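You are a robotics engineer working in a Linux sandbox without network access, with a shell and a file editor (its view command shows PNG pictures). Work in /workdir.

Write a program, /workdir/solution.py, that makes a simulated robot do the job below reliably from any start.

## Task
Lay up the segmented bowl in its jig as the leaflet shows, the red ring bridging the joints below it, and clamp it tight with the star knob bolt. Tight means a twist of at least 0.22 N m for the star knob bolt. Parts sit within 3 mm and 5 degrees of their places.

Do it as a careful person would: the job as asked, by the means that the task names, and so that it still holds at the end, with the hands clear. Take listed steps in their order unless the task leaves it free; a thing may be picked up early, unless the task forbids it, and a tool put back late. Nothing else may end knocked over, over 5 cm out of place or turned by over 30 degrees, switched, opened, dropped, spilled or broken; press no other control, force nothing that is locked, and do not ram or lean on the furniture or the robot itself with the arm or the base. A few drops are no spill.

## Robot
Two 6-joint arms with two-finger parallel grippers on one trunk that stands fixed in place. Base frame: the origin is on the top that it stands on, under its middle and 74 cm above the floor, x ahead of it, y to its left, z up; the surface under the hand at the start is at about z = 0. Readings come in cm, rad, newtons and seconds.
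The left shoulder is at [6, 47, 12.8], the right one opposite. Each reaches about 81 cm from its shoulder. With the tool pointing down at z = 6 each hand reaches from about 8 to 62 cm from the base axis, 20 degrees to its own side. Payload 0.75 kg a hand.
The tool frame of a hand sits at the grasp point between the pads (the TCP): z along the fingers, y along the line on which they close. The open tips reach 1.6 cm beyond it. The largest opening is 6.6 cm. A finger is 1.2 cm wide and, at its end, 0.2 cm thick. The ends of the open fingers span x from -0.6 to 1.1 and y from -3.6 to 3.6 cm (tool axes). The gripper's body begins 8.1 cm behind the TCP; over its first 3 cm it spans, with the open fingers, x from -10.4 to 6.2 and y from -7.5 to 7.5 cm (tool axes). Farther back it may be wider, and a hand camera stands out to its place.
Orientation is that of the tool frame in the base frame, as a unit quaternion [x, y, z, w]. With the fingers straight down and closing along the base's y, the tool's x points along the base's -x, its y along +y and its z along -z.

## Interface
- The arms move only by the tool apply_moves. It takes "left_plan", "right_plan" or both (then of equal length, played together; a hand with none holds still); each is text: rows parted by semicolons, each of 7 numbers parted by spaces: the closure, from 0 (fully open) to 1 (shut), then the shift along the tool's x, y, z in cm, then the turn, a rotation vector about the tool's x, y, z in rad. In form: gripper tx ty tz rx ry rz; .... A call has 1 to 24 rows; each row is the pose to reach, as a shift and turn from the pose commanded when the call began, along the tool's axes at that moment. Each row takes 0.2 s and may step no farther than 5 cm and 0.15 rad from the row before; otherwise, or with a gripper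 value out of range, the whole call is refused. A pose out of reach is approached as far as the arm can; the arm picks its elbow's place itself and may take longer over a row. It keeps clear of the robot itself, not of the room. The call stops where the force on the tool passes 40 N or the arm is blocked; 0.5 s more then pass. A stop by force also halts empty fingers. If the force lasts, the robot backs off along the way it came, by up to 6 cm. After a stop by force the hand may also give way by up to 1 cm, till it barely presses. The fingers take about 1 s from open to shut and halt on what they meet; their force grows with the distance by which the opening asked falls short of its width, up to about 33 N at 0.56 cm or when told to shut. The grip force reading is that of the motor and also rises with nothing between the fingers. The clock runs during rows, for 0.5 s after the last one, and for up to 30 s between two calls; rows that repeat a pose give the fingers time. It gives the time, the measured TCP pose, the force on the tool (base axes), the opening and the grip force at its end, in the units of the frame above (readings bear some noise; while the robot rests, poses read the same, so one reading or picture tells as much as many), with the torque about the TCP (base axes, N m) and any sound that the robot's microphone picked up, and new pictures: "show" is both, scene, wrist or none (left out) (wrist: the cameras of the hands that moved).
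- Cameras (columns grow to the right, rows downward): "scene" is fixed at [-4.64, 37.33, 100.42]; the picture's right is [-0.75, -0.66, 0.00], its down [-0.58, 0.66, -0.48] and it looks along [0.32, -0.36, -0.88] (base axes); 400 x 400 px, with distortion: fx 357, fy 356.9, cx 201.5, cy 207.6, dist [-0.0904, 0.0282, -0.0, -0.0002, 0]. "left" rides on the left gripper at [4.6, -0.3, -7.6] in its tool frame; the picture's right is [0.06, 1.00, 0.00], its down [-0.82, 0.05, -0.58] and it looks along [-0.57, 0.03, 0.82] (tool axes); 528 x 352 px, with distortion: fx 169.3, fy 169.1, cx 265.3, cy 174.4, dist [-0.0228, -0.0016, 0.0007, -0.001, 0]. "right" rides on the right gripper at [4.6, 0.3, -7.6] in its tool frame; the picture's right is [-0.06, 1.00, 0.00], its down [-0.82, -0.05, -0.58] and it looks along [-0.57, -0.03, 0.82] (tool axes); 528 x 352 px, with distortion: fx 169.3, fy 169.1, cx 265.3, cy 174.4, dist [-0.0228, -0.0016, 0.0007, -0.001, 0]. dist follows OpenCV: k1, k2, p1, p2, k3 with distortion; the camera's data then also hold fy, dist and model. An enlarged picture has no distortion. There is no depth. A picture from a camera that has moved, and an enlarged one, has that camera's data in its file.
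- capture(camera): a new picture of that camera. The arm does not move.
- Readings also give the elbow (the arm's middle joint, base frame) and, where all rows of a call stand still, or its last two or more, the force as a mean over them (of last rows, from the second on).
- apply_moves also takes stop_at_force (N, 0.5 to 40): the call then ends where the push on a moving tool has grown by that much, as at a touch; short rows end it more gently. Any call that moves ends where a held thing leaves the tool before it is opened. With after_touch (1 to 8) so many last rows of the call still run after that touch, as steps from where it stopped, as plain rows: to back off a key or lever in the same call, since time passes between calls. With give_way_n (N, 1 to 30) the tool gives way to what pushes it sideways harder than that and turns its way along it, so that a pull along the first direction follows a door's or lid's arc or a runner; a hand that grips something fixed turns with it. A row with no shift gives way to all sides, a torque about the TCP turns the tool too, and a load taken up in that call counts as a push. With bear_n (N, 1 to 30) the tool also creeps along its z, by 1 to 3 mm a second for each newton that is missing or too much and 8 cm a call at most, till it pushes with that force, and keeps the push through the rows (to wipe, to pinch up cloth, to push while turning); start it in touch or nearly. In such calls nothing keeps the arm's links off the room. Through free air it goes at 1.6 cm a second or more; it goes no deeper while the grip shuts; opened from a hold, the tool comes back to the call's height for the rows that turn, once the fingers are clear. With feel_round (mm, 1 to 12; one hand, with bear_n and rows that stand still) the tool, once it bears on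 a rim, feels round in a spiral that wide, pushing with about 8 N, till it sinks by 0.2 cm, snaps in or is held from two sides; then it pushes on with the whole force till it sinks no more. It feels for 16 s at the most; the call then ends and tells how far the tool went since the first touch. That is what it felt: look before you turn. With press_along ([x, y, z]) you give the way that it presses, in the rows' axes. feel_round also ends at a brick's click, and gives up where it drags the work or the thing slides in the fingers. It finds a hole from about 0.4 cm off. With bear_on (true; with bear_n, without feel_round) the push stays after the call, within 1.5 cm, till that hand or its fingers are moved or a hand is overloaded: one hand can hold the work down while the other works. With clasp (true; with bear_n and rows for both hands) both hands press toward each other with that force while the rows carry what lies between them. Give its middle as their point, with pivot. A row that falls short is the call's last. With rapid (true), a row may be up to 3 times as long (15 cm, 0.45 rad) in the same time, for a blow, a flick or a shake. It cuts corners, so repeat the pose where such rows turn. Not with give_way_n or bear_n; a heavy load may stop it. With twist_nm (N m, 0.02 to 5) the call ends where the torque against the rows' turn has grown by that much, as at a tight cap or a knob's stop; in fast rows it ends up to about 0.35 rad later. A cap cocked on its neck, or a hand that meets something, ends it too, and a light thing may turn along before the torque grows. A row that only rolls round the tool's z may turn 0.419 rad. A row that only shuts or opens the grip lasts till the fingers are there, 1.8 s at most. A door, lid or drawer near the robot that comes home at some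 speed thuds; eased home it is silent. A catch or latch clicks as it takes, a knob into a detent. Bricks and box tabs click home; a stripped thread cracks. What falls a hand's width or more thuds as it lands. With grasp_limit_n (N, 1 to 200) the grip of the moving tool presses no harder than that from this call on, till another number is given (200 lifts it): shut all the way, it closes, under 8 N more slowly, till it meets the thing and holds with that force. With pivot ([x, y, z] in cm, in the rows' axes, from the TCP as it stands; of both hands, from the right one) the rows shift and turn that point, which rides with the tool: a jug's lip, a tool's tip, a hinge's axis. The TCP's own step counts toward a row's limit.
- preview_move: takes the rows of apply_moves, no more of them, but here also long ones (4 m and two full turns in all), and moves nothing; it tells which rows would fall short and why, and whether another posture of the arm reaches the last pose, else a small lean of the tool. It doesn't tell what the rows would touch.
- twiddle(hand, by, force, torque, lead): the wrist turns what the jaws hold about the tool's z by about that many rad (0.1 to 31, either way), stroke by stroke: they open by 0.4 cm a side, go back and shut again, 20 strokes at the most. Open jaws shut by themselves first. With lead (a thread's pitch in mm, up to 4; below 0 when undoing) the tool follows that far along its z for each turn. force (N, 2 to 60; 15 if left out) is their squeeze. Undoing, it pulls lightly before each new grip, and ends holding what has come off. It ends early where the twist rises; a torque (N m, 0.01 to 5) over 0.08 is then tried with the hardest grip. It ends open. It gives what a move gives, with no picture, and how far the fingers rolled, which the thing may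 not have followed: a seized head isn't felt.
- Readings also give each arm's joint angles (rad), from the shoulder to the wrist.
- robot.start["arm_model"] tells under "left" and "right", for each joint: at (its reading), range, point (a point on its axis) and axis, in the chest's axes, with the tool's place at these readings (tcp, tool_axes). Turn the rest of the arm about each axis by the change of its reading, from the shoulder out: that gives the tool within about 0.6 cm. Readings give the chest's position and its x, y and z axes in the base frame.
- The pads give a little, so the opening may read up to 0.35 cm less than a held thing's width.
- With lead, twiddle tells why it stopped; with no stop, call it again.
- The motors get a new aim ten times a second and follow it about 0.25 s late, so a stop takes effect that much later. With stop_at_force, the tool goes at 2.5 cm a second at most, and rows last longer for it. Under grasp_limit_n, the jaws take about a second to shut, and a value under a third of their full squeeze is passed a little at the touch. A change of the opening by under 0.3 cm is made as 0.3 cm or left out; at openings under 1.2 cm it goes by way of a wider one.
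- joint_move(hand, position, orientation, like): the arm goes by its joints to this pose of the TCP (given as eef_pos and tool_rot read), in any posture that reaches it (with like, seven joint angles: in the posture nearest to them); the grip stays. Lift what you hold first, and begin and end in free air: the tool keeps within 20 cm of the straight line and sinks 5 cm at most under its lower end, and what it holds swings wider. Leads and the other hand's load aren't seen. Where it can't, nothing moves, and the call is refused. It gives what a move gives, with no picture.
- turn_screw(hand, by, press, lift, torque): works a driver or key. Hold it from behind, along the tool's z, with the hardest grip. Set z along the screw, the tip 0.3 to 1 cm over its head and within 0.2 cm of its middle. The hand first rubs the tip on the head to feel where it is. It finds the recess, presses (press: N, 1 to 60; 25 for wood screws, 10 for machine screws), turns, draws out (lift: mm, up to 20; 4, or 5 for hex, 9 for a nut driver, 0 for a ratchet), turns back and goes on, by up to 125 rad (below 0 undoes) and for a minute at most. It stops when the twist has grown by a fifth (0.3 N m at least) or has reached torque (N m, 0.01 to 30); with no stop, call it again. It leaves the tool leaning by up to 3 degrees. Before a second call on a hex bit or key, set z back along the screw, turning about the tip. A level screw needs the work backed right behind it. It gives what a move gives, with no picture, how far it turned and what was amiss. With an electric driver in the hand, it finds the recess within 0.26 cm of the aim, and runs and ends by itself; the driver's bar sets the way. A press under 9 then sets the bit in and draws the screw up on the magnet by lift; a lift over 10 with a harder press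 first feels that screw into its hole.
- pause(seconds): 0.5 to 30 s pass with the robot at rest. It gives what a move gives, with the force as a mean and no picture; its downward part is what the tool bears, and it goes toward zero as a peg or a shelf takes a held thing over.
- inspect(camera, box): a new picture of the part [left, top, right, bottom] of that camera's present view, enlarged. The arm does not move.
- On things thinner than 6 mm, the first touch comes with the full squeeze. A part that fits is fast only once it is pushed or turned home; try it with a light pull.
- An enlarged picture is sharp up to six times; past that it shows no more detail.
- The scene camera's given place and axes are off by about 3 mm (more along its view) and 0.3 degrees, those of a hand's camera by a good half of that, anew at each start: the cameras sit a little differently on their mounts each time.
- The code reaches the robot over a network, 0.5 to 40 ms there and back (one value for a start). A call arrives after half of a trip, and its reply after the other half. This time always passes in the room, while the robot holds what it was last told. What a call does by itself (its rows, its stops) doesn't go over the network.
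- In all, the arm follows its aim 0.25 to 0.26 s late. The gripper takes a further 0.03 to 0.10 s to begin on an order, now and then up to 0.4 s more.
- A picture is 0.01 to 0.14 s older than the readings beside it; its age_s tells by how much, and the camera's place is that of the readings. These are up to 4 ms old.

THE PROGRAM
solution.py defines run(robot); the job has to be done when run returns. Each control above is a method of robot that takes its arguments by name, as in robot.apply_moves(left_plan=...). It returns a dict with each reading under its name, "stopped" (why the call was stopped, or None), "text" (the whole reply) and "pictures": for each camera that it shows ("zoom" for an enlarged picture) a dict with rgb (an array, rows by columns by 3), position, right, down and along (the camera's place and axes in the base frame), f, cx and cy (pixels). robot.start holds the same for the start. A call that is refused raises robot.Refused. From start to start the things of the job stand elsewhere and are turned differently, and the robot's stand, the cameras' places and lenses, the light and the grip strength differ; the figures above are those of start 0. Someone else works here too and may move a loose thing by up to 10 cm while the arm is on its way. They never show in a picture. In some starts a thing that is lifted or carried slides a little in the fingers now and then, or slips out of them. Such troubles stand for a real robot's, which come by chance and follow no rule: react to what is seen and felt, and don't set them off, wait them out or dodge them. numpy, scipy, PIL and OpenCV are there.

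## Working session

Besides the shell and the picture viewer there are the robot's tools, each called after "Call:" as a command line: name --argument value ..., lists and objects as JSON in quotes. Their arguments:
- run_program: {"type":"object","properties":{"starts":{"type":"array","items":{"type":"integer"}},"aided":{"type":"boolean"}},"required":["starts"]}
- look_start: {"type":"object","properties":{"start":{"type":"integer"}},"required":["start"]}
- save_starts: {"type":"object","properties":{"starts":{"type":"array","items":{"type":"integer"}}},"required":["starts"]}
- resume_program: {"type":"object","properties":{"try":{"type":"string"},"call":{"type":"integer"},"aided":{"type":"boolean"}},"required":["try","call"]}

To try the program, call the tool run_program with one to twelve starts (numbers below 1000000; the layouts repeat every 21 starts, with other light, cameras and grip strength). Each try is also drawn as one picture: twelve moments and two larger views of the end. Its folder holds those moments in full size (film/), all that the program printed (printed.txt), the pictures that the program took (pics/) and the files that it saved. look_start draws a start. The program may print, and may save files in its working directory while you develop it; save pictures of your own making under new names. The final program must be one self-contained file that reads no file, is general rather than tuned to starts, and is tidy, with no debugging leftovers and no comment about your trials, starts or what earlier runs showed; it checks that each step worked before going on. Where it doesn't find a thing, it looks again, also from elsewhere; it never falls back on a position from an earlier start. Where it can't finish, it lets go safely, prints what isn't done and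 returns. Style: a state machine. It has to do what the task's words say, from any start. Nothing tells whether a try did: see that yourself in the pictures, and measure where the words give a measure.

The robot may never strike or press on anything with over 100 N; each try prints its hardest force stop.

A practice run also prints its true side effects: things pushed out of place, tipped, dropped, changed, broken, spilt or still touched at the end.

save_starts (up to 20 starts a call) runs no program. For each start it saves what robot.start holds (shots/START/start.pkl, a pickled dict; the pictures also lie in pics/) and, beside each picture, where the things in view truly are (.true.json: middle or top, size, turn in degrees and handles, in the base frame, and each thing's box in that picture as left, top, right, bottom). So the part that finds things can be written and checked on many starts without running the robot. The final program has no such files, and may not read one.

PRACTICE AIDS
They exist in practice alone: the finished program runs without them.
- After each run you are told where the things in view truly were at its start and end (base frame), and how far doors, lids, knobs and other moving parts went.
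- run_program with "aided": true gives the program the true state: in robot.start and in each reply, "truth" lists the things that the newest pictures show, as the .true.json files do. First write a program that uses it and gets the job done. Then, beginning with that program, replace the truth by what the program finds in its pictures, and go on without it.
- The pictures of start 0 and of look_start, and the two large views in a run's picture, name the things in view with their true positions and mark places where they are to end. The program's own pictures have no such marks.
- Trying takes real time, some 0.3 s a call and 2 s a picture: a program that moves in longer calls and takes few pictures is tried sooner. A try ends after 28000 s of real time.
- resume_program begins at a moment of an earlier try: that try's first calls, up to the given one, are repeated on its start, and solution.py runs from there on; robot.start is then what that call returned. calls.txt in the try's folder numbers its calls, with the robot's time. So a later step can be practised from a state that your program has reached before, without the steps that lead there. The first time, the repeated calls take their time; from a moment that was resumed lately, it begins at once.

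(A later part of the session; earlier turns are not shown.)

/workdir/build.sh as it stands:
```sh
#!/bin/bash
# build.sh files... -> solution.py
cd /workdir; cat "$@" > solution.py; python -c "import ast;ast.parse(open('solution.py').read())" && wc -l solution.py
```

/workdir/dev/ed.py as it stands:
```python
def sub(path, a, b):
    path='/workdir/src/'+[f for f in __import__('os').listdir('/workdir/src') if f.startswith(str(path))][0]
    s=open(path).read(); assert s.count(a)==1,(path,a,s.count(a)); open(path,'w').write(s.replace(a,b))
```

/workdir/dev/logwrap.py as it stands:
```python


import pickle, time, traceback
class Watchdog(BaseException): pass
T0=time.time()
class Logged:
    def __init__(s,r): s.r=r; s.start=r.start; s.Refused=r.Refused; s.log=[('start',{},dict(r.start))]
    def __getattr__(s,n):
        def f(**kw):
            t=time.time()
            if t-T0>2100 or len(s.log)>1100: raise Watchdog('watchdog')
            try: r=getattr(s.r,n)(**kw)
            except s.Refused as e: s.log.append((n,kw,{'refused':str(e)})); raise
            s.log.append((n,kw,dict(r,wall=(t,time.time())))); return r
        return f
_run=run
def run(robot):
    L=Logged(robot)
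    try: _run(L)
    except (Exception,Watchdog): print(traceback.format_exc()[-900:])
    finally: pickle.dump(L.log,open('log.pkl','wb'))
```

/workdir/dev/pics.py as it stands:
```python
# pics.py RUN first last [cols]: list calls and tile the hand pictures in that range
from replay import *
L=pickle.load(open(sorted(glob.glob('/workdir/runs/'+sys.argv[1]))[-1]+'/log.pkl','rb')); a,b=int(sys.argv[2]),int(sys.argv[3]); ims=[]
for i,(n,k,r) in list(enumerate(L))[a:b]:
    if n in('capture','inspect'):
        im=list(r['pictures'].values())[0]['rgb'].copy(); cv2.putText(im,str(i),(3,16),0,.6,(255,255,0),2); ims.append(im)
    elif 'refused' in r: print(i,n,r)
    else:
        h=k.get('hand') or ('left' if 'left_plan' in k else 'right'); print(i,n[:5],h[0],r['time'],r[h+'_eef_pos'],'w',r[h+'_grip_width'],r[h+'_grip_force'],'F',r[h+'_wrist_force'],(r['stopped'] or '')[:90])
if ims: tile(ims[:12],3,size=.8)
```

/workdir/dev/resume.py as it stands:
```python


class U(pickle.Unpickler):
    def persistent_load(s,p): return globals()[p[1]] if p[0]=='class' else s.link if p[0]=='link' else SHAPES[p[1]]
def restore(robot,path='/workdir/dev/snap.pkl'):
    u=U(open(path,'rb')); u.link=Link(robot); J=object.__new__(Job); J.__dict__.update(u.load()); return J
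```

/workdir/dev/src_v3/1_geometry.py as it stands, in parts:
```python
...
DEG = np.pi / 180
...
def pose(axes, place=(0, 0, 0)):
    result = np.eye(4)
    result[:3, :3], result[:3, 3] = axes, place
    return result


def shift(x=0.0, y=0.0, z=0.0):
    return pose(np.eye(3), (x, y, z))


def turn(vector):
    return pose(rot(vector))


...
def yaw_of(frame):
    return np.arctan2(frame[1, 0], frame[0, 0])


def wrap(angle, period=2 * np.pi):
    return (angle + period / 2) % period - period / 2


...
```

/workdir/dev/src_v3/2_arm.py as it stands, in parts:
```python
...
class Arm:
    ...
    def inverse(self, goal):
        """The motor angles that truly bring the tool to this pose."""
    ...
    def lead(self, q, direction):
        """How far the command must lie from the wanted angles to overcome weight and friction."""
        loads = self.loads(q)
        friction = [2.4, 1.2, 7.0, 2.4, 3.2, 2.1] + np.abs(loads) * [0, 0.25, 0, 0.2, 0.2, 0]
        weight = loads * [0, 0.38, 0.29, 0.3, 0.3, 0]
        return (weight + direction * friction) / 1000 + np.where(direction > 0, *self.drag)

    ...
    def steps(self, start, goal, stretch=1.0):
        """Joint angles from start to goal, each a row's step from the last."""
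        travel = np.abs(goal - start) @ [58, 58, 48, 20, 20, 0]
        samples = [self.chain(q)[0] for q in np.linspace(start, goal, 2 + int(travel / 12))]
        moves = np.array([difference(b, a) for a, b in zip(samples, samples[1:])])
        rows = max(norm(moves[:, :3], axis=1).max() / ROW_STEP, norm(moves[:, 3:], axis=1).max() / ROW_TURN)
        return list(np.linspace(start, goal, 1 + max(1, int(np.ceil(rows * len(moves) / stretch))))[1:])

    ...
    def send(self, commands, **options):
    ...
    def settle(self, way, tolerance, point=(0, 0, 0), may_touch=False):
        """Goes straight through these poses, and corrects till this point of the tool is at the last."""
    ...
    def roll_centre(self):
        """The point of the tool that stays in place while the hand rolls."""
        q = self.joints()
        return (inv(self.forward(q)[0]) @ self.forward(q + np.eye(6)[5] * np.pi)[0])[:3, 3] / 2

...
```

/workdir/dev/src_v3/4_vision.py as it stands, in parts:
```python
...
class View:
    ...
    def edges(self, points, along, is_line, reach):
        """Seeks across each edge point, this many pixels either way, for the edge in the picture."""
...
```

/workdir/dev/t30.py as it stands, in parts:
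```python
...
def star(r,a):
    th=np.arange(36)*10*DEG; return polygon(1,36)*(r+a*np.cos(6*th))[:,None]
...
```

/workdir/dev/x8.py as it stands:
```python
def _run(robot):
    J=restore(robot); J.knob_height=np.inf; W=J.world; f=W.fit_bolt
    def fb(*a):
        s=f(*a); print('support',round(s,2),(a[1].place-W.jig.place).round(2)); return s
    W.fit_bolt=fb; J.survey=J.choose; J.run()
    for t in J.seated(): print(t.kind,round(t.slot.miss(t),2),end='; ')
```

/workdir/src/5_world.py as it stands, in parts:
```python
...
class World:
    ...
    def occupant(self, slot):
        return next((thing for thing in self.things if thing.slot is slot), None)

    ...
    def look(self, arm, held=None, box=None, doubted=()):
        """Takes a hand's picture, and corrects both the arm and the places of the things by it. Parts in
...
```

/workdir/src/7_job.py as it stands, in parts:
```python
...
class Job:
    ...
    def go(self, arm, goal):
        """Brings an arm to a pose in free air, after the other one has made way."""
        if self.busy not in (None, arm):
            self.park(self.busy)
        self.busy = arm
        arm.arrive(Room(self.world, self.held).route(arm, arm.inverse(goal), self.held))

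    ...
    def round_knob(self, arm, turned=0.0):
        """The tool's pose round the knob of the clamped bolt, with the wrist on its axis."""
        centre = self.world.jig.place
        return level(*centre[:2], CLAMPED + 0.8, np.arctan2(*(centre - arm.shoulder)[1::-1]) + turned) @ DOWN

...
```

View /workdir/v/b.png

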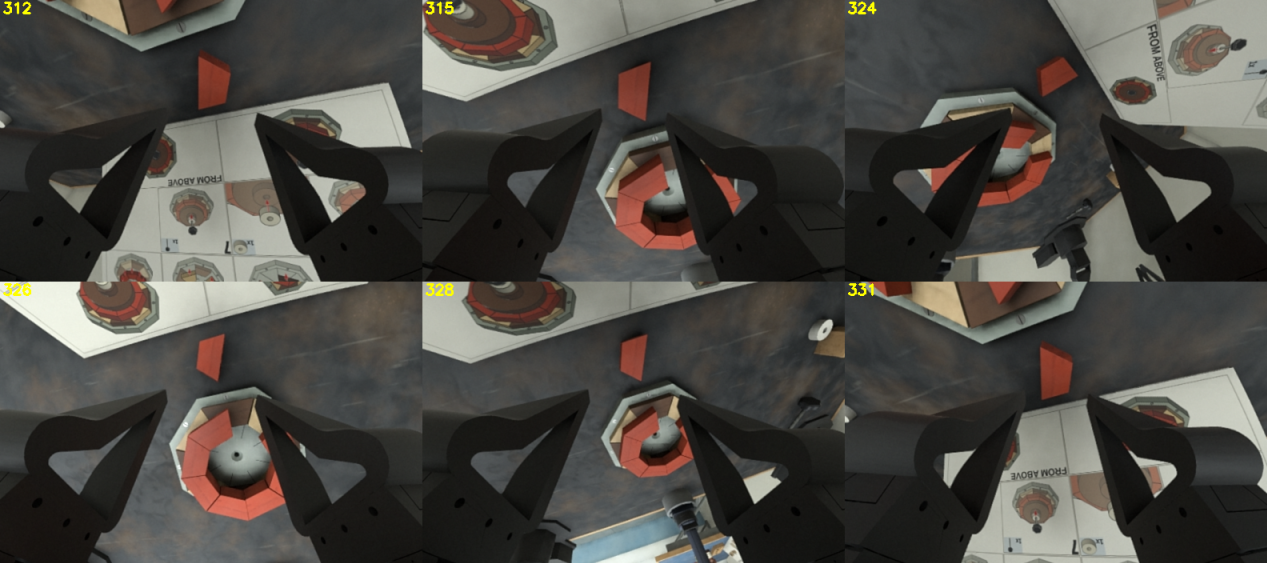

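```bash
cd /workdir/dev; sleep 45; cat r1_037.out | grep -v "release\|carry\|seat " | cut -c1-190 | tail -64; cat ../src/1_geometry.py
```

```text
survey {} [('bolt', [26.0, -33.0], 0.8), ('foot', [23.0, 44.0], 0.74)]
  38 grip     dark  r w 3.27 [ 0.21  0.   -0.73  0.04 -0.11 -0.04]
  47 check    dark  r sup 0.81 jig 0.97 cam [ 0.2  -0.41  0.09  0.08  0.02  0.07] off [ 0.96 -2.35  0.03  0.03  0.    0.07]
  53 grip     dark  r w 3.27 [-0.44  0.   -0.83  0.01  0.23  0.11]
  62 check    dark  r sup 0.98 jig 0.96 cam [ 0.04 -0.39 -0.14  0.03  0.02  0.04] off [ 0.9  -0.68 -0.08 -0.19  0.01  0.04]
  69 grip     dark  l w 3.27 [-0.49  0.   -1.03 -0.03  0.13 -0.09]
  80 check    dark  l sup 0.96 jig 0.94 cam [ 0.28  0.05  0.25  0.01  0.01 -0.06] off [ 0.61 -0.11 -0.14  0.1  -0.02  0.72]
  86 grip     dark  l w 3.27 [ 1.22  0.   -0.99 -0.02  0.09 -0.12]
  96 check    dark  l sup 0.90 jig 0.89 cam [ 0.1  -0.31 -0.21  0.02 -0.01  0.04] off [ 0.53 -0.08  0.01  0.25 -0.04  0.07]
 100 approach dark  r sup 0.91 jig 0.99 cam [-1.13  1.19  2.15  0.26 -0.34  0.19] stand 0.99 slide [  8.65 -27.06   1.  ] -162
 103 grip     dark  r w 3.37 
 104 slide    dark  r 
 107 check    dark  r sup 0.49 jig 0.00 cam [ 0.61  0.17  0.08 -0.02 -0.01  0.06] off [ 1.13 14.52 -0.   -0.    0.   -0.6 ]
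 113 grip     dark  r w 3.27 [ 0.4   0.   -0.87  0.07 -0.24  0.1 ]
 122 check    dark  r sup 0.98 jig 0.85 cam [-0.23 -0.01  0.13 -0.01 -0.04 -0.01] off [ 0.08  0.54 -0.08  0.54  0.07  0.13]
 128 grip     pale  r w 3.27 [ 0.54  0.   -0.3   0.01  0.07  0.19]
 140 check    pale  r sup 0.99 jig 0.89 cam [ 0.48  0.16 -0.1  -0.02  0.01 -0.03] off [ 0.26 -0.66  0.03  0.04 -0.06  0.26]
 146 grip     pale  r w 3.27 [ 0.29  0.   -0.33 -0.11 -0.08  0.05]
 155 check    pale  r sup 0.99 jig 0.91 cam [ 0.27  0.06  0.41 -0.04  0.04 -0.06] off [ 0.43 -0.7   0.04 -0.21 -0.02 -0.29]
 164 grip     pale  l w 3.27 [ 0.11  0.   -0.37 -0.03  0.08 -0.  ]
 174 check    pale  l sup 1.00 jig 0.97 cam [-0.01  0.11  0.19  0.01  0.06 -0.03] off [ 0.29 -0.04 -0.07 -0.03 -0.01  0.23]
 183 grip     pale  r w 3.27 [ 1.48  0.    0.86 -0.08  0.23 -0.04]
 192 check    pale  r sup 1.00 jig 0.93 cam [-0.21  0.03  0.33 -0.02 -0.05 -0.02] off [ 0.58  0.27 -0.16  0.3   0.04 -0.1 ]
 198 grip     red   r w 3.07 [ 0.27  0.   -1.69  0.08  0.11  0.05]
 207 check    red   r sup 1.00 jig 0.97 cam [ 0.27 -0.12  0.4  -0.05  0.01 -0.  ] off [-0.53  0.43 -0.05  0.05  0.01 -0.29]
 213 grip     red   r w 3.07 [ 0.01  0.   -1.38  0.04 -0.13  0.03]
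 222 check    red   r sup 1.00 jig 0.95 cam [-0.04 -0.08  0.11 -0.03 -0.03  0.04] off [-0.1  -0.52 -0.19 -0.14  0.03  0.01]
 228 grip     red   r w 3.07 [-0.71  0.   -0.32 -0.08  0.18  0.09]
 239 check    red   r sup 0.82 jig 0.97 cam [ 0.09  0.09  0.41  0.01  0.02 -0.07] off [ 0.55 -0.05 -0.02  0.06  0.02 -0.4 ]
 246 grip     red   l w 3.07 [ 0.1   0.   -0.79 -0.02 -0.11 -0.  ]
 255 check    red   l sup 1.00 jig 0.97 cam [-0.    0.22  0.01 -0.03  0.03  0.07] off [ 0.83  0.07  0.01 -0.01 -0.01  0.16]
 261 grip     red   l w 3.07 [-0.51  0.    0.13  0.07 -0.24 -0.03]
 270 check    red   l sup 0.99 jig 0.97 cam [0.05 0.15 0.11 0.   0.03 0.04] off [-0.22 -0.69 -0.03  0.09 -0.    0.62]
 276 grip     red   l w 3.07 [-0.55  0.    0.22 -0.07 -0.06 -0.03]
 285 check    red   l sup 1.00 jig 0.96 cam [ 0.31 -0.07  0.18  0.04 -0.01  0.  ] off [ 0.36  0.11 -0.1   0.25  0.05 -0.33]
 292 grip     red   r w 3.07 [ 0.47  0.   -0.21 -0.04  0.   -0.06]
 302 check    red   r sup 0.88 jig 0.95 cam [ 0.17 -0.17  0.27 -0.05  0.04  0.07] off [ 0.51 -0.18  0.02 -0.06 -0.01 -0.94]
 305 approach red   l sup 0.93 jig 0.87 cam [ 0.08  0.27 -0.    0.05 -0.02 -0.06] stand 1.00 slide [47.63  0.37  1.  ] -175
 308 grip     red   l w 3.17 
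 309 slide    red   l 
 312 check    red   l sup 1.00 jig 1.00 cam [ 0.29 -0.26 -0.23 -0.01  0.03  0.02] off [ 0.01 -7.8   0.   -0.   -0.   -1.09]
 319 grip     red   l w 0.0 [-1.    0.   -0.02  0.04 -0.2   0.11]
grip: the left arm stopped (stopped in row 5 (left hand): the held thing left the tool; the commanded pose is now the measured one)
 322 recover  red   l 
 335 grip     red   l w 3.07 [ 1.61  0.   -0.35 -0.04  0.33 -0.04]
 342 check    red   l sup 0.98 jig 0.96 cam [ 0.05 -0.55 -0.4   0.08  0.09 -0.05] off [ 0.06  0.04 -0.    0.   -0.   -0.14]
 348 grip     red   l w 3.07 [-0.76  0.    0.46  0.04 -0.15 -0.18]
 358 check    red   l sup 1.00 jig 0.97 cam [-0.26  0.25 -0.03 -0.01  0.05  0.  ] off [ 0.15 -0.86  0.07  0.28 -0.05 -0.36]
 364 grip     foot  l w 4.52 [-0.47  0.   -0.25 -0.07 -0.05  0.07]
 374 check    foot  l sup 1.00 jig 0.98 cam [ 0.01  0.17  0.25 -0.01 -0.04  0.03] off [ 0.67  0.35 -0.33  0.1  -0.    0.11]
 383 grip     spacerr w 3.23 [-1.34  0.   -1.83 -0.11 -0.38  0.02]
 395 check    spacerr sup 0.91 jig 0.97 cam [ 0.03  0.32  0.3  -0.04  0.01  0.03] off [-0.54  3.43  0.11 -0.06  0.01 -0.11]
 401 grip     spacerr w 3.23 [-1.26  0.   -1.33  0.01 -0.21  0.01]
 410 check    spacerr sup 0.94 jig 1.00 cam [ 0.03  0.11  0.16 -0.04 -0.01  0.  ] off [-2.03  0.51 -0.02  0.06 -0.15  0.13]
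 425 grip     bolt  r w 3.93 [ 0.67  0.   -1.09  0.03  0.07  0.17]
 430 aim_bolt bolt  r 
 437 insert_boltbolt  r 
tighten: the bolt does not clamp yet (the grip shut on nothing)
The bolt is tight.
"""Lays up the segmented bowl in its jig and clamps it with the star knob bolt.

The job is a state machine (class Job). Lengths are in cm and angles in rad. A pose is a 4 x 4 matrix
in the base frame; a small motion is a shift and a rotation vector, six numbers in base axes.
"""
import contextlib
import itertools
from collections import Counter, namedtuple

import cv2
import numpy as np
from numpy.linalg import inv, norm
from scipy.linalg import block_diag
from scipy.ndimage import gaussian_filter
from scipy.optimize import linear_sum_assignment
from scipy.spatial import ConvexHull
from scipy.spatial.distance import cdist
from scipy.spatial.transform import Rotation

# ---------------------------------------------------------------------------------------- geometry

X, Y, Z = np.eye(3)
DEG = np.pi / 180
EIGHTH = np.pi / 4


def rot(vector):
    return cv2.Rodrigues(np.asarray(vector, float))[0]


def rotvec(matrix):
    return Rotation.from_matrix(matrix).as_rotvec()


def pose(axes, place=(0, 0, 0)):
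    result = np.eye(4)
    result[:3, :3], result[:3, 3] = axes, place
    return result


def shift(x=0.0, y=0.0, z=0.0):
    return pose(np.eye(3), (x, y, z))


def turn(vector):
    return pose(rot(vector))


def level(x, y, z, yaw):
    return pose(rot(Z * yaw), (x, y, z))


def yaw_of(frame):
    return np.arctan2(frame[1, 0], frame[0, 0])


def wrap(angle, period=2 * np.pi):
    return (angle + period / 2) % period - period / 2


def apply(frame, points):
    return np.asarray(points) @ frame[:3, :3].T + frame[:3, 3]


def difference(goal, start):
    """The small motion that takes start to goal."""
    return np.r_[goal[:3, 3] - start[:3, 3], rotvec(goal[:3, :3] @ start[:3, :3].T)]


def nudge(frame, motion):
    return pose(rot(motion[3:]) @ frame[:3, :3], frame[:3, 3] + motion[:3])


def lever(offset):
    """Carries a small motion over to a point that lies at this offset on the same body."""
    result = np.eye(6)
    result[:3, 3:] = np.cross(np.eye(3), offset).T
    return result


def spread(*deviations):
    """The covariance of a small motion."""
    return np.diag(np.square(deviations) + 1e-10)


def unit(vectors):
    return vectors / np.maximum(norm(vectors, axis=-1, keepdims=True), 1e-9)


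def polygon(radius, corners, phase=0.0):
    angles = phase + 2 * np.pi * np.arange(corners) / corners
    return radius * np.c_[np.cos(angles), np.sin(angles)]


def extrude(outline, low, high):
    return np.array([(x, y, z) for z in (low, high) for x, y in outline])


def hull(points):
    """The planes (normal, offset) that bound these points, as rows."""
    return np.unique(ConvexHull(points).equations.round(6), axis=0)


def outside(planes, points):
    """How far each point lies outside a hull at least; below zero, it lies inside."""
    return (points @ planes[:, :3].T + planes[:, 3]).max(axis=-1)


DOWN = pose(np.diag([-1.0, 1.0, -1.0]))
```

```bash
cd /workdir/dev; awk '$1>=374' r1_037.out | cut -c1-200 | tail -24; python pics.py '037*' 376 431 | cut -c1-120 | sed -n '1,60p'
```

```text
survey {} [('bolt', [26.0, -33.0], 0.8), ('foot', [23.0, 44.0], 0.74)]
grip: the left arm stopped (stopped in row 5 (left hand): the held thing left the tool; the commanded pose is now the measured one)
 374 check    foot  l sup 1.00 jig 0.98 cam [ 0.01  0.17  0.25 -0.01 -0.04  0.03] off [ 0.67  0.35 -0.33  0.1  -0.    0.11]
 377 approach spacerr sup 0.80 jig 0.00 cam [-0.15  0.07 -1.11  0.04  0.    0.01] stand 1.00 seat [ 42.75 -32.1   -0.  ] -0
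 383 grip     spacerr w 3.23 [-1.34  0.   -1.83 -0.11 -0.38  0.02]
 385 carry    spacerr sup 0.00 jig 1.00 cam [-0.32  0.62  0.27 -0.08 -0.06  0.04] inhand [-1.4  -0.19 -0.13 -0.14 -1.08  0.01]
 392 seat     spacerr calls 7 at [-0.54  0.3  -0.96  0.09  0.41 -0.11] F [0.6, 0.7, 7.2]
 394 release  spacerr 
 395 check    spacerr sup 0.91 jig 0.97 cam [ 0.03  0.32  0.3  -0.04  0.01  0.03] off [-0.54  3.43  0.11 -0.06  0.01 -0.11]
 397 approach spacerr sup 0.87 jig 1.00 cam [-0.17 -0.    0.06 -0.05 -0.01  0.01] stand 0.94 seat [31.79  2.73  8.41] -60
 401 grip     spacerr w 3.23 [-1.26  0.   -1.33  0.01 -0.21  0.01]
 403 carry    spacerr sup 0.00 jig 0.98 cam [ 0.05  0.14  0.11 -0.04 -0.01 -0.01] inhand [-2.9  -0.48  2.35 -0.23 -2.17  0.07]
 407 seat     spacerr calls 4 at [ 0.03  0.24 -2.25 -0.05  0.22 -0.01] F [0.7, 0.7, 1.2]
 409 release  spacerr 
 410 check    spacerr sup 0.94 jig 1.00 cam [ 0.03  0.11  0.16 -0.04 -0.01  0.  ] off [-2.03  0.51 -0.02  0.06 -0.15  0.13]
 412 approach bolt  r sup 0.12 jig 1.00 cam [ 0.03  0.12 -0.02 -0.04  0.01  0.  ] stand 0.12 carry [ 26.35 -32.98   1.85] -129
 421 approach bolt  r sup 0.36 jig 0.00 cam [ 0. -0.  0. -0.  0.  0.] stand 0.93 seat [ 25.94 -36.98   1.85] -176
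 425 grip     bolt  r w 3.93 [ 0.67  0.   -1.09  0.03  0.07  0.17]
 425 carry    bolt  r inhand [ 0.67  0.   -1.09  0.03  0.07  0.17]
 430 aim_bolt bolt  r 
 437 insert_boltbolt  r 
 439 release  bolt  r 
tighten: the bolt does not clamp yet (the grip shut on nothing)
The bolt is tight.
376 apply r 613.8 [44.62, -30.42, 8.28] w 4.88 0.1 F [-3.1, -1.2, -1.4] 
378 apply r 615.9 [43.65, -31.33, 4.07] w 4.88 0.1 F [1.0, 0.5, 1.5] 
379 apply r 617.2 [43.12, -31.68, 1.72] w 4.88 0.0 F [1.0, 0.7, 1.3] 
380 apply r 618.6 [43.26, -31.31, 1.84] w 4.88 0.0 F [2.4, 0.9, -1.0] 
381 apply r 619.9 [43.15, -31.45, 1.79] w 4.88 0.1 F [3.0, 1.6, -0.6] 
382 apply r 620.8 [43.02, -31.59, 1.75] w 3.23 33.3 F [2.5, 1.2, 0.4] 
383 apply r 622.5 [43.14, -31.5, 6.71] w 3.23 32.9 F [0.4, -0.9, -1.8] 
384 apply r 625.9 [31.48, 3.02, 13.32] w 3.23 32.9 F [-1.4, -3.1, -0.2] 
386 apply r 627.6 [31.63, 2.88, 12.59] w 3.23 33.3 F [3.5, 5.6, 1.4] 
387 apply r 628.9 [31.6, 2.88, 10.56] w 3.23 32.9 F [1.8, 0.6, 1.6] 
388 apply r 630.2 [31.45, 2.85, 10.17] w 3.23 33.1 F [-0.3, -0.9, -0.8] 
389 apply r 631.5 [31.6, 2.83, 10.11] w 3.23 32.8 F [-3.1, -4.8, -1.0] 
390 apply r 632.9 [31.74, 2.95, 10.56] w 3.23 32.9 F [2.5, 4.1, -0.9] 
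391 apply r 634.2 [31.59, 2.76, 10.31] w 3.23 32.7 F [3.3, 6.2, 0.7] 
392 apply r 635.6 [31.64, 2.89, 10.03] w 3.23 33.2 F [0.6, 0.7, 7.2] 
393 apply r 636.5 [31.48, 2.85, 9.89] w 4.82 0.0 F [-4.2, -3.3, 1.6] 
394 apply r 638.3 [32.49, 1.19, 16.4] w 4.85 0.0 F [1.2, 0.3, -1.6] 
396 apply r 643.7 [30.64, 2.06, 17.15] w 4.85 0.0 F [1.8, 4.4, 0.6] 
398 apply r 645.6 [31.25, 2.87, 12.67] w 4.85 0.0 F [0.8, 0.2, 0.5] 
399 apply r 646.9 [31.52, 3.43, 10.32] w 4.85 0.0 F [0.6, 1.6, 1.9] 
400 apply r 648.0 [31.53, 3.39, 10.24] w 3.23 33.5 F [-1.4, -1.6, 3.7] 
401 apply r 649.8 [31.63, 3.44, 15.3] w 3.23 33.0 F [-0.2, 0.7, -3.1] 
402 apply r 651.7 [31.26, 3.34, 14.02] w 3.23 33.5 F [1.3, 4.2, 0.6] 
404 apply r 653.4 [31.24, 3.15, 13.0] w 3.23 32.6 F [-1.8, -5.1, -1.9] 
405 apply r 654.7 [31.25, 3.16, 10.86] w 3.23 33.1 F [0.6, 0.8, 0.5] 
406 apply r 656.0 [31.22, 3.11, 10.84] w 3.23 33.0 F [1.3, 5.4, 0.1] 
407 apply r 657.4 [31.22, 3.15, 10.31] w 3.23 32.9 F [0.7, 0.7, 1.2] 
408 apply r 658.3 [31.22, 3.16, 10.23] w 4.82 0.1 F [0.5, 0.1, 0.9] 
409 apply r 660.0 [30.36, 2.01, 16.92] w 4.82 0.1 F [0.5, -0.2, -1.6] 
411 apply r 663.7 [26.33, -32.24, 9.33] w 5.64 0.1 F [2.8, 2.1, -0.1] 
413 apply r 667.8 [23.67, -27.45, 13.72] w 6.6 0.1 F [0.3, -1.5, -0.8] 
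415 apply r 671.9 [31.18, -39.43, 11.82] w 6.6 0.0 F [-3.4, -0.3, -0.3] 
417 apply r 675.3 [33.35, -28.24, 11.66] w 6.6 0.0 F [-2.6, -2.2, -0.6] 
419 apply r 685.2 [28.77, -36.41, 9.33] w 5.61 0.0 F [2.9, 0.8, -0.2] 
420 apply r 686.5 [28.42, -36.8, 9.24] w 5.61 0.0 F [2.6, 1.0, 0.6] 
422 apply r 689.9 [26.37, -36.51, 4.78] w 5.61 0.0 F [0.5, -0.5, 1.2] 
423 apply r 691.4 [25.67, -36.48, 2.32] w 5.61 0.1 F [-0.1, -0.7, 0.9] 
424 apply r 693.1 [25.64, -36.43, 2.25] w 3.93 32.5 F [-0.3, 0.5, 5.3] 
425 apply r 694.8 [25.74, -36.56, 7.29] w 3.93 33.3 F [0.5, 0.5, -3.2] 
426 apply r 700.2 [31.61, -7.46, 19.82] w 3.93 32.6 F [-2.7, -1.3, -0.6] 
427 apply r 703.5 [31.5, 2.85, 22.34] w 3.93 33.2 F [-1.9, -1.3, 0.1] 
429 apply r 705.4 [31.51, 2.73, 21.38] w 3.93 33.0 F [0.2, -0.2, 1.4] 
```

View /workdir/v/a.png

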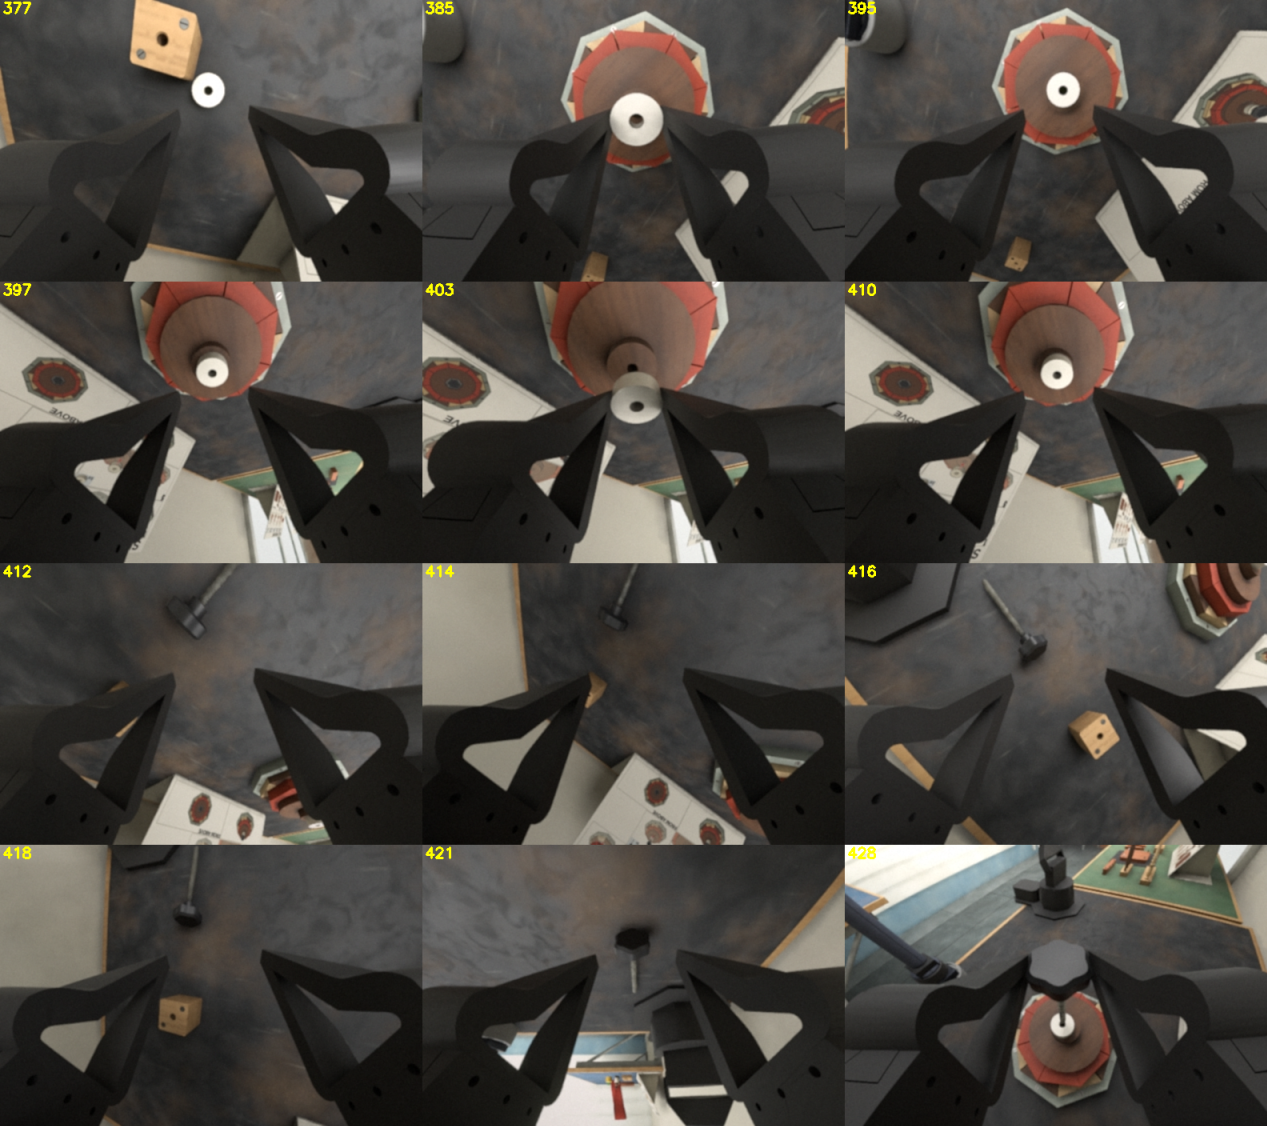

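```bash
cd /workdir/dev; python - <<'E'
from ed import sub
sub(2,'''    def roll(self, angle, **options):''','''    def relax(self, goal):
        """Sets the command midway in the joints' friction, so that the hand does not creep off this pose."""
        q = self.inverse(goal)
        self.send([q + (self.lead(q, np.ones(6)) + self.lead(q, -np.ones(6))) / 2])

    def roll(self, angle, **options):''')
sub(3,"        self.slot, self.in_hand = None, None","        self.slot, self.in_hand, self.lobe = None, None, 0.0")
sub(5,'''        """Fits the bolt with the lobes of its knob, at any turn of them. Returns its share of edges."""''','''        """Fits the bolt with its knob at any turn, and notes the heading of a lobe. Returns its share of edges."""''')
sub(5,'''            bolt.pose = star.pose @ turn(-Z * yaw_of(inv(bolt.pose) @ star.pose))''','''            bolt.pose, bolt.lobe = star.pose @ turn(-Z * yaw_of(inv(bolt.pose) @ star.pose)), yaw_of(star.pose)''')
sub(7,'''        """Brings the open hand down round the knob, and raises it again afterwards."""
        arm, grip = self.busy, self.round_knob(self.busy)
        self.go(arm, shift(z=3.5) @ grip)
        self.world.look(arm)
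        arm.settle([grip @ shift(*-arm.roll_centre())], 0.1)
''','''        """Brings the open pads down to two hollows of the knob, and raises them again afterwards."""
        arm, lobe = self.busy, self.world.occupant(self.steps[-1][0]).lobe
        grip = self.round_knob(arm, wrap(lobe - yaw_of(self.round_knob(arm)), 60 * DEG))
        self.go(arm, shift(z=3.5) @ grip)
        self.world.look(arm)
        grip = grip @ shift(*-arm.roll_centre())
        arm.settle([grip], 0.1)
        arm.relax(grip)
''')
sub(7,"twist_nm=0.1)","twist_nm=0.13)")
E
cd ..; ./build.sh src/*.py dev/logwrap.py dev/resume.py dev/x8.py
```

```text
2126 solution.py
```

Call:
resume_program --try "035_start59" --call 380

```text
start 59: the program ran to its end; ended at 737 s after 60 calls; force stops 0; side effects: none; picture: runs/038_start59/film.png
truly, at the start (base frame, cm): dark segment middle [34.0, 28.3, 1.0], turned 72.0 degrees; pale segment middle [55.8, -33.1, 1.0], turned -139.0 degrees; dark segment middle [52.6, 44.0, 1.0], turned -50.0 degrees; pale segment middle [54.6, 32.5, 1.0], turned 104.0 degrees; dark segment middle [41.7, -18.1, 1.0], turned 153.0 degrees; pale segment middle [42.5, 26.1, 1.0], turned -19.0 degrees; dark segment middle [37.9, -29.4, 1.0], turned 151.0 degrees; pale segment middle [32.9, -13.1, 1.0], turned -89.0 degrees; red segment middle [43.4, 16.5, 1.0], turned 33.0 degrees; red segment middle [10.4, 12.6, 1.0], turned -30.0 degrees; red segment middle [5.2, 21.0, 1.0], turned 58.0 degrees; red segment middle [10.9, -8.2, 1.0], turned -120.0 degrees; red segment middle [42.4, 38.3, 1.0], turned 113.0 degrees; red segment middle [20.7, -17.5, 1.0], turned 69.0 degrees; red segment middle [43.5, -9.4, 1.0], turned 65.0 degrees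; red segment middle [46.9, 5.2, 1.0], turned -12.0 degrees
truly, at the end (base frame, cm): dark segment middle [31.5, 10.0, 2.6], turned 90.0 degrees; pale segment middle [36.5, -1.9, 2.6], turned -45.0 degrees; dark segment middle [38.5, 2.9, 2.6], turned 0.0 degrees; pale segment middle [26.6, 7.9, 2.6], turned 135.0 degrees; dark segment middle [31.6, -4.0, 2.6], turned -90.0 degrees; pale segment middle [36.5, 7.9, 2.6], turned 45.0 degrees; dark segment middle [24.5, 2.9, 2.6], turned -180.0 degrees; pale segment middle [26.6, -1.9, 2.6], turned -135.0 degrees; red segment middle [33.8, 8.6, 4.6], turned 67.0 degrees; red segment middle [37.0, 0.8, 4.6], turned -22.0 degrees; red segment middle [29.1, 8.5, 4.6], turned 112.0 degrees; red segment middle [29.2, -2.5, 4.6], turned -113.0 degrees; red segment middle [26.0, 5.2, 4.6], turned 157.0 degrees; red segment middle [26.0, 0.8, 4.6], turned -157.0 degrees; red segment middle [33.8, -2.4, 4.6], turned -67.0 degrees; red segment middle [37.0, 5.4, 4.6], turned 23.0 degrees
support 0.76 [ 0.07 -0.08 12.18]
support 0.84 [ 0.05 -0.04 11.45]
The bolt is tight.
red 0.1; spacer 0.08; bolt 0.07; red 0.03; red 0.09; pale 0.04; dark 0.12; dark 0.19; red 0.1; red 0.11; red 0.09; pale 0.09; red 0.05; dark 0.1; pale 0.06; pale 0.09; red 0.14; dark 0.11; foot 0.1;
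```

```bash
cd /workdir/dev; python pics.py '038*' 1 62 | cut -c1-130; cd ..; ./build.sh src/*.py dev/logwrap.py
```

```text
1 apply r 603.1 [26.56, -45.4, 24.2] w 5.65 0.2 F [2.3, 0.0, 1.4] 
2 apply l 606.9 [26.93, 10.59, 14.28] w 5.38 0.0 F [-0.6, 2.6, 0.0] 
5 apply l 610.4 [31.49, 2.72, 15.86] w 5.38 0.1 F [-1.9, 4.8, -0.9] 
7 apply l 612.3 [31.37, 2.82, 12.21] w 5.38 0.0 F [0.8, -0.8, 1.0] 
8 apply l 613.6 [31.54, 2.8, 12.34] w 5.38 0.1 F [-1.9, 4.3, -2.0] 
9 apply l 615.0 [31.46, 2.85, 12.38] w 5.38 0.1 F [2.5, -5.6, -0.1] 
10 apply l 615.7 [31.49, 2.78, 12.24] w 5.38 0.0 F [3.0, -4.5, 0.7] 
11 apply l 617.6 [31.49, 2.89, 12.28] w 5.38 0.1 F [-1.5, 2.6, -1.2] 
12 apply l 619.5 [31.47, 2.89, 12.28] w 3.44 7.5 F [0.1, 0.0, 0.2] 
13 apply l 622.8 [31.45, 2.86, 12.18] w 3.42 8.0 F [2.0, -1.7, -0.5] 
14 apply l 623.9 [31.48, 2.85, 12.17] w 5.44 0.0 F [1.6, -2.5, 0.3] 
15 apply l 627.5 [31.43, 2.85, 12.23] w 5.44 0.1 F [0.1, -0.7, -0.8] 
16 apply l 629.2 [31.45, 2.82, 12.26] w 3.74 7.2 F [0.7, -3.1, -0.1] 
17 apply l 632.6 [31.61, 2.76, 12.21] w 3.51 6.7 F [2.1, -4.8, -0.1] 
18 apply l 634.5 [31.63, 2.71, 12.2] w 5.42 0.0 F [0.6, -1.4, 0.1] 
19 apply l 637.9 [31.49, 2.93, 12.24] w 5.42 0.1 F [0.7, -0.2, 0.1] 
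20 apply l 639.6 [31.45, 2.92, 12.26] w 3.63 7.8 F [0.7, -0.6, 0.2] 
21 apply l 642.9 [31.45, 2.88, 12.23] w 3.51 6.8 F [-1.9, 1.4, -1.0] 
22 apply l 643.8 [31.45, 2.9, 12.36] w 5.42 0.0 F [-1.8, 2.8, -1.5] 
23 apply l 647.2 [31.44, 2.84, 12.4] w 5.42 0.1 F [-0.4, 0.0, -1.2] 
24 apply l 648.9 [31.43, 2.84, 12.4] w 3.67 7.7 F [0.4, -0.6, 0.5] 
25 apply l 652.2 [31.66, 2.72, 12.37] w 3.51 7.2 F [3.4, -6.4, 0.6] 
26 apply l 653.6 [31.69, 2.71, 12.34] w 5.42 0.0 F [1.1, -0.6, 1.4] 
27 apply l 656.9 [31.57, 2.89, 12.44] w 5.42 0.1 F [0.6, 0.7, -0.5] 
28 apply l 658.6 [31.45, 2.81, 12.44] w 3.63 7.7 F [-0.1, 1.4, -0.2] 
29 apply l 662.1 [31.65, 2.76, 12.38] w 3.51 6.8 F [2.0, -4.4, -0.6] 
30 apply l 663.9 [31.67, 2.72, 12.37] w 5.42 0.1 F [1.0, -2.3, 1.2] 
31 apply l 667.2 [31.58, 2.82, 12.39] w 5.42 0.1 F [0.4, -0.8, -0.2] 
32 apply l 668.9 [31.46, 2.78, 12.38] w 3.63 7.1 F [1.4, -4.3, 0.3] 
33 apply l 672.2 [31.63, 2.77, 12.33] w 3.51 7.0 F [3.0, -5.9, 0.1] 
34 apply l 674.1 [31.65, 2.72, 12.32] w 5.4 0.1 F [1.2, -2.1, -0.2] 
35 apply l 677.5 [31.54, 2.87, 12.38] w 5.4 0.0 F [0.2, -1.7, -0.1] 
36 apply l 679.0 [31.45, 2.78, 12.38] w 3.63 7.0 F [1.8, -3.3, 1.2] 
37 apply l 682.3 [31.61, 2.79, 12.38] w 3.51 6.5 F [1.7, -2.3, -0.1] 
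38 apply l 683.2 [31.54, 2.93, 12.39] w 5.42 0.2 F [0.3, 1.0, -1.3] 
39 apply l 686.5 [31.55, 2.89, 12.42] w 5.42 0.0 F [-0.3, 0.9, 0.0] 
40 apply l 688.2 [31.44, 2.82, 12.4] w 3.63 6.7 F [0.0, -0.6, 0.1] 
41 apply l 689.9 [31.39, 2.85, 12.39] w 3.51 7.3 F [0.9, -1.3, 1.6] stopped in row 6 (left hand): the torque grew by the amount as
42 apply l 690.8 [31.41, 2.81, 12.39] w 5.42 0.1 F [1.3, -1.8, 0.9] 
43 apply l 692.3 [31.42, 2.75, 17.15] w 5.42 0.0 F [0.1, -0.5, -2.3] 
44 joint l 693.0 [31.45, 2.72, 17.17] w 5.42 0.1 F [0.5, -1.1, 1.2] 
45 apply l 696.2 [27.0, 10.58, 14.41] w 5.42 0.1 F [0.9, -2.8, -0.2] 
48 apply l 699.9 [31.48, 2.68, 15.79] w 5.42 0.1 F [-3.0, 4.8, -1.7] 
50 apply l 701.9 [31.38, 2.83, 12.33] w 5.42 0.1 F [2.4, -5.1, -0.7] 
51 apply l 702.7 [31.38, 2.83, 12.32] w 5.42 0.0 F [-0.4, 0.2, 0.1] 
52 twidd l 720.4 [31.5, 2.82, 12.29] w 6.09 0.1 F [1.3, -1.5, 1.4] the twist at the wrist rose to the torque asked for
53 apply l 721.9 [31.5, 2.77, 16.89] w 5.44 0.0 F [-0.6, 0.3, -1.9] 
54 joint l 722.6 [31.5, 2.76, 16.91] w 5.44 0.0 F [0.4, -0.3, 0.7] 
55 apply l 724.8 [28.12, 6.83, 19.33] w 5.44 0.1 F [2.0, -2.8, 0.6] 
57 apply l 728.5 [28.23, 1.79, 19.84] w 5.44 0.0 F [-0.5, 2.7, -0.8] 
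59 apply l 734.5 [31.32, 41.58, 25.77] w 5.44 0.0 F [2.6, -1.1, 1.2] 
60 apply l 736.6 [26.26, 46.46, 24.01] w 5.44 0.0 F [2.0, 0.0, 1.6] 
2114 solution.py
```

View /workdir/v/a.png

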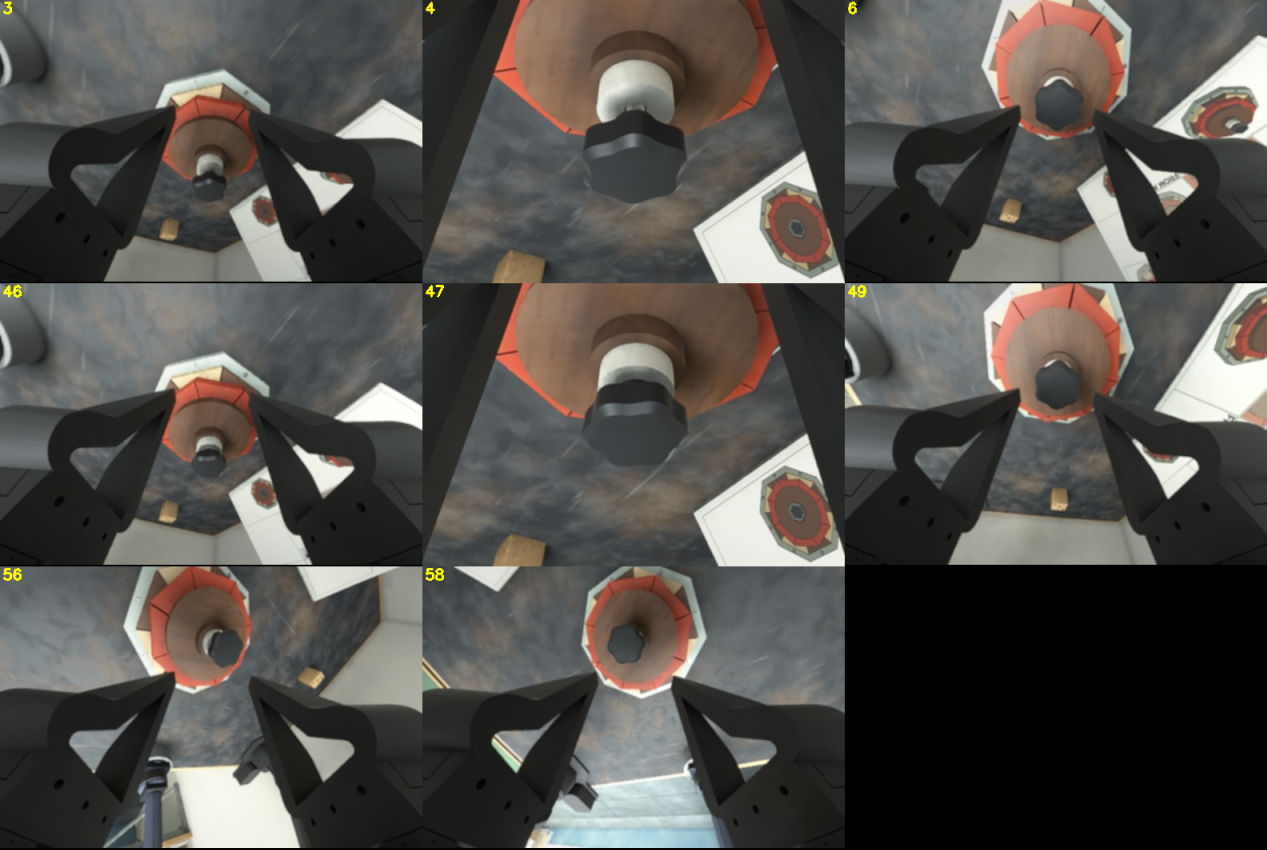

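Call:
run_program --starts '[67]'

```text
start 67: the program ran to its end; ended at 995 s after 567 calls; force stops 0; side effects: none; picture: runs/039_start67/film.png
truly, at the start (base frame, cm): dark segment middle [27.8, 31.7, 1.0], turned 57.0 degrees; pale segment middle [7.1, -31.6, 1.0], turned 61.0 degrees; dark segment middle [37.0, -20.8, 1.0], turned -147.0 degrees; pale segment middle [32.0, 18.1, 1.0], turned 22.0 degrees; dark segment middle [39.6, -41.0, 1.0], turned 167.0 degrees; pale segment middle [21.2, 24.4, 1.0], turned -100.0 degrees; dark segment middle [32.4, -32.2, 1.0], turned -28.0 degrees; pale segment middle [39.4, -6.4, 1.0], turned -85.0 degrees; red segment middle [24.8, -16.6, 1.0], turned -173.0 degrees; red segment middle [24.4, 17.0, 1.0], turned 154.0 degrees; red segment middle [10.5, 7.5, 1.0], turned 6.0 degrees; red segment middle [7.2, -22.9, 1.0], turned 174.0 degrees; red segment middle [41.8, 27.7, 1.0], turned 75.0 degrees; red segment middle [48.6, -29.8, 1.0], turned 72.0 degrees; red segment middle [9.6, -3.0, 1.0], turned 132.0 degrees; red segment middle [40.1, 12.3, 1.0], turned 1.0 degrees
truly, at the end (base frame, cm): dark segment middle [26.4, 5.0, 2.6], turned 90.0 degrees; pale segment middle [21.6, -6.9, 2.6], turned -135.0 degrees; dark segment middle [33.5, -1.9, 2.6], turned 0.0 degrees; pale segment middle [21.6, 2.9, 2.6], turned 135.0 degrees; dark segment middle [19.6, -1.9, 2.6], turned 180.0 degrees; pale segment middle [31.4, 3.0, 2.6], turned 45.0 degrees; dark segment middle [26.5, -9.0, 2.6], turned -90.0 degrees; pale segment middle [31.4, -6.9, 2.6], turned -45.0 degrees; red segment middle [28.8, -7.4, 4.6], turned -67.0 degrees; red segment middle [31.9, -4.2, 4.6],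 turned -22.0 degrees; red segment middle [21.0, 0.4, 4.6], turned 158.0 degrees; red segment middle [21.0, -4.4, 4.6], turned -157.0 degrees; red segment middle [32.0, 0.4, 4.6], turned 23.0 degrees; red segment middle [24.3, -7.5, 4.6], turned -112.0 degrees; red segment middle [24.2, 3.6, 4.6], turned 113.0 degrees; red segment middle [28.7, 3.5, 4.6], turned 68.0 degrees
The bolt is tight.
```

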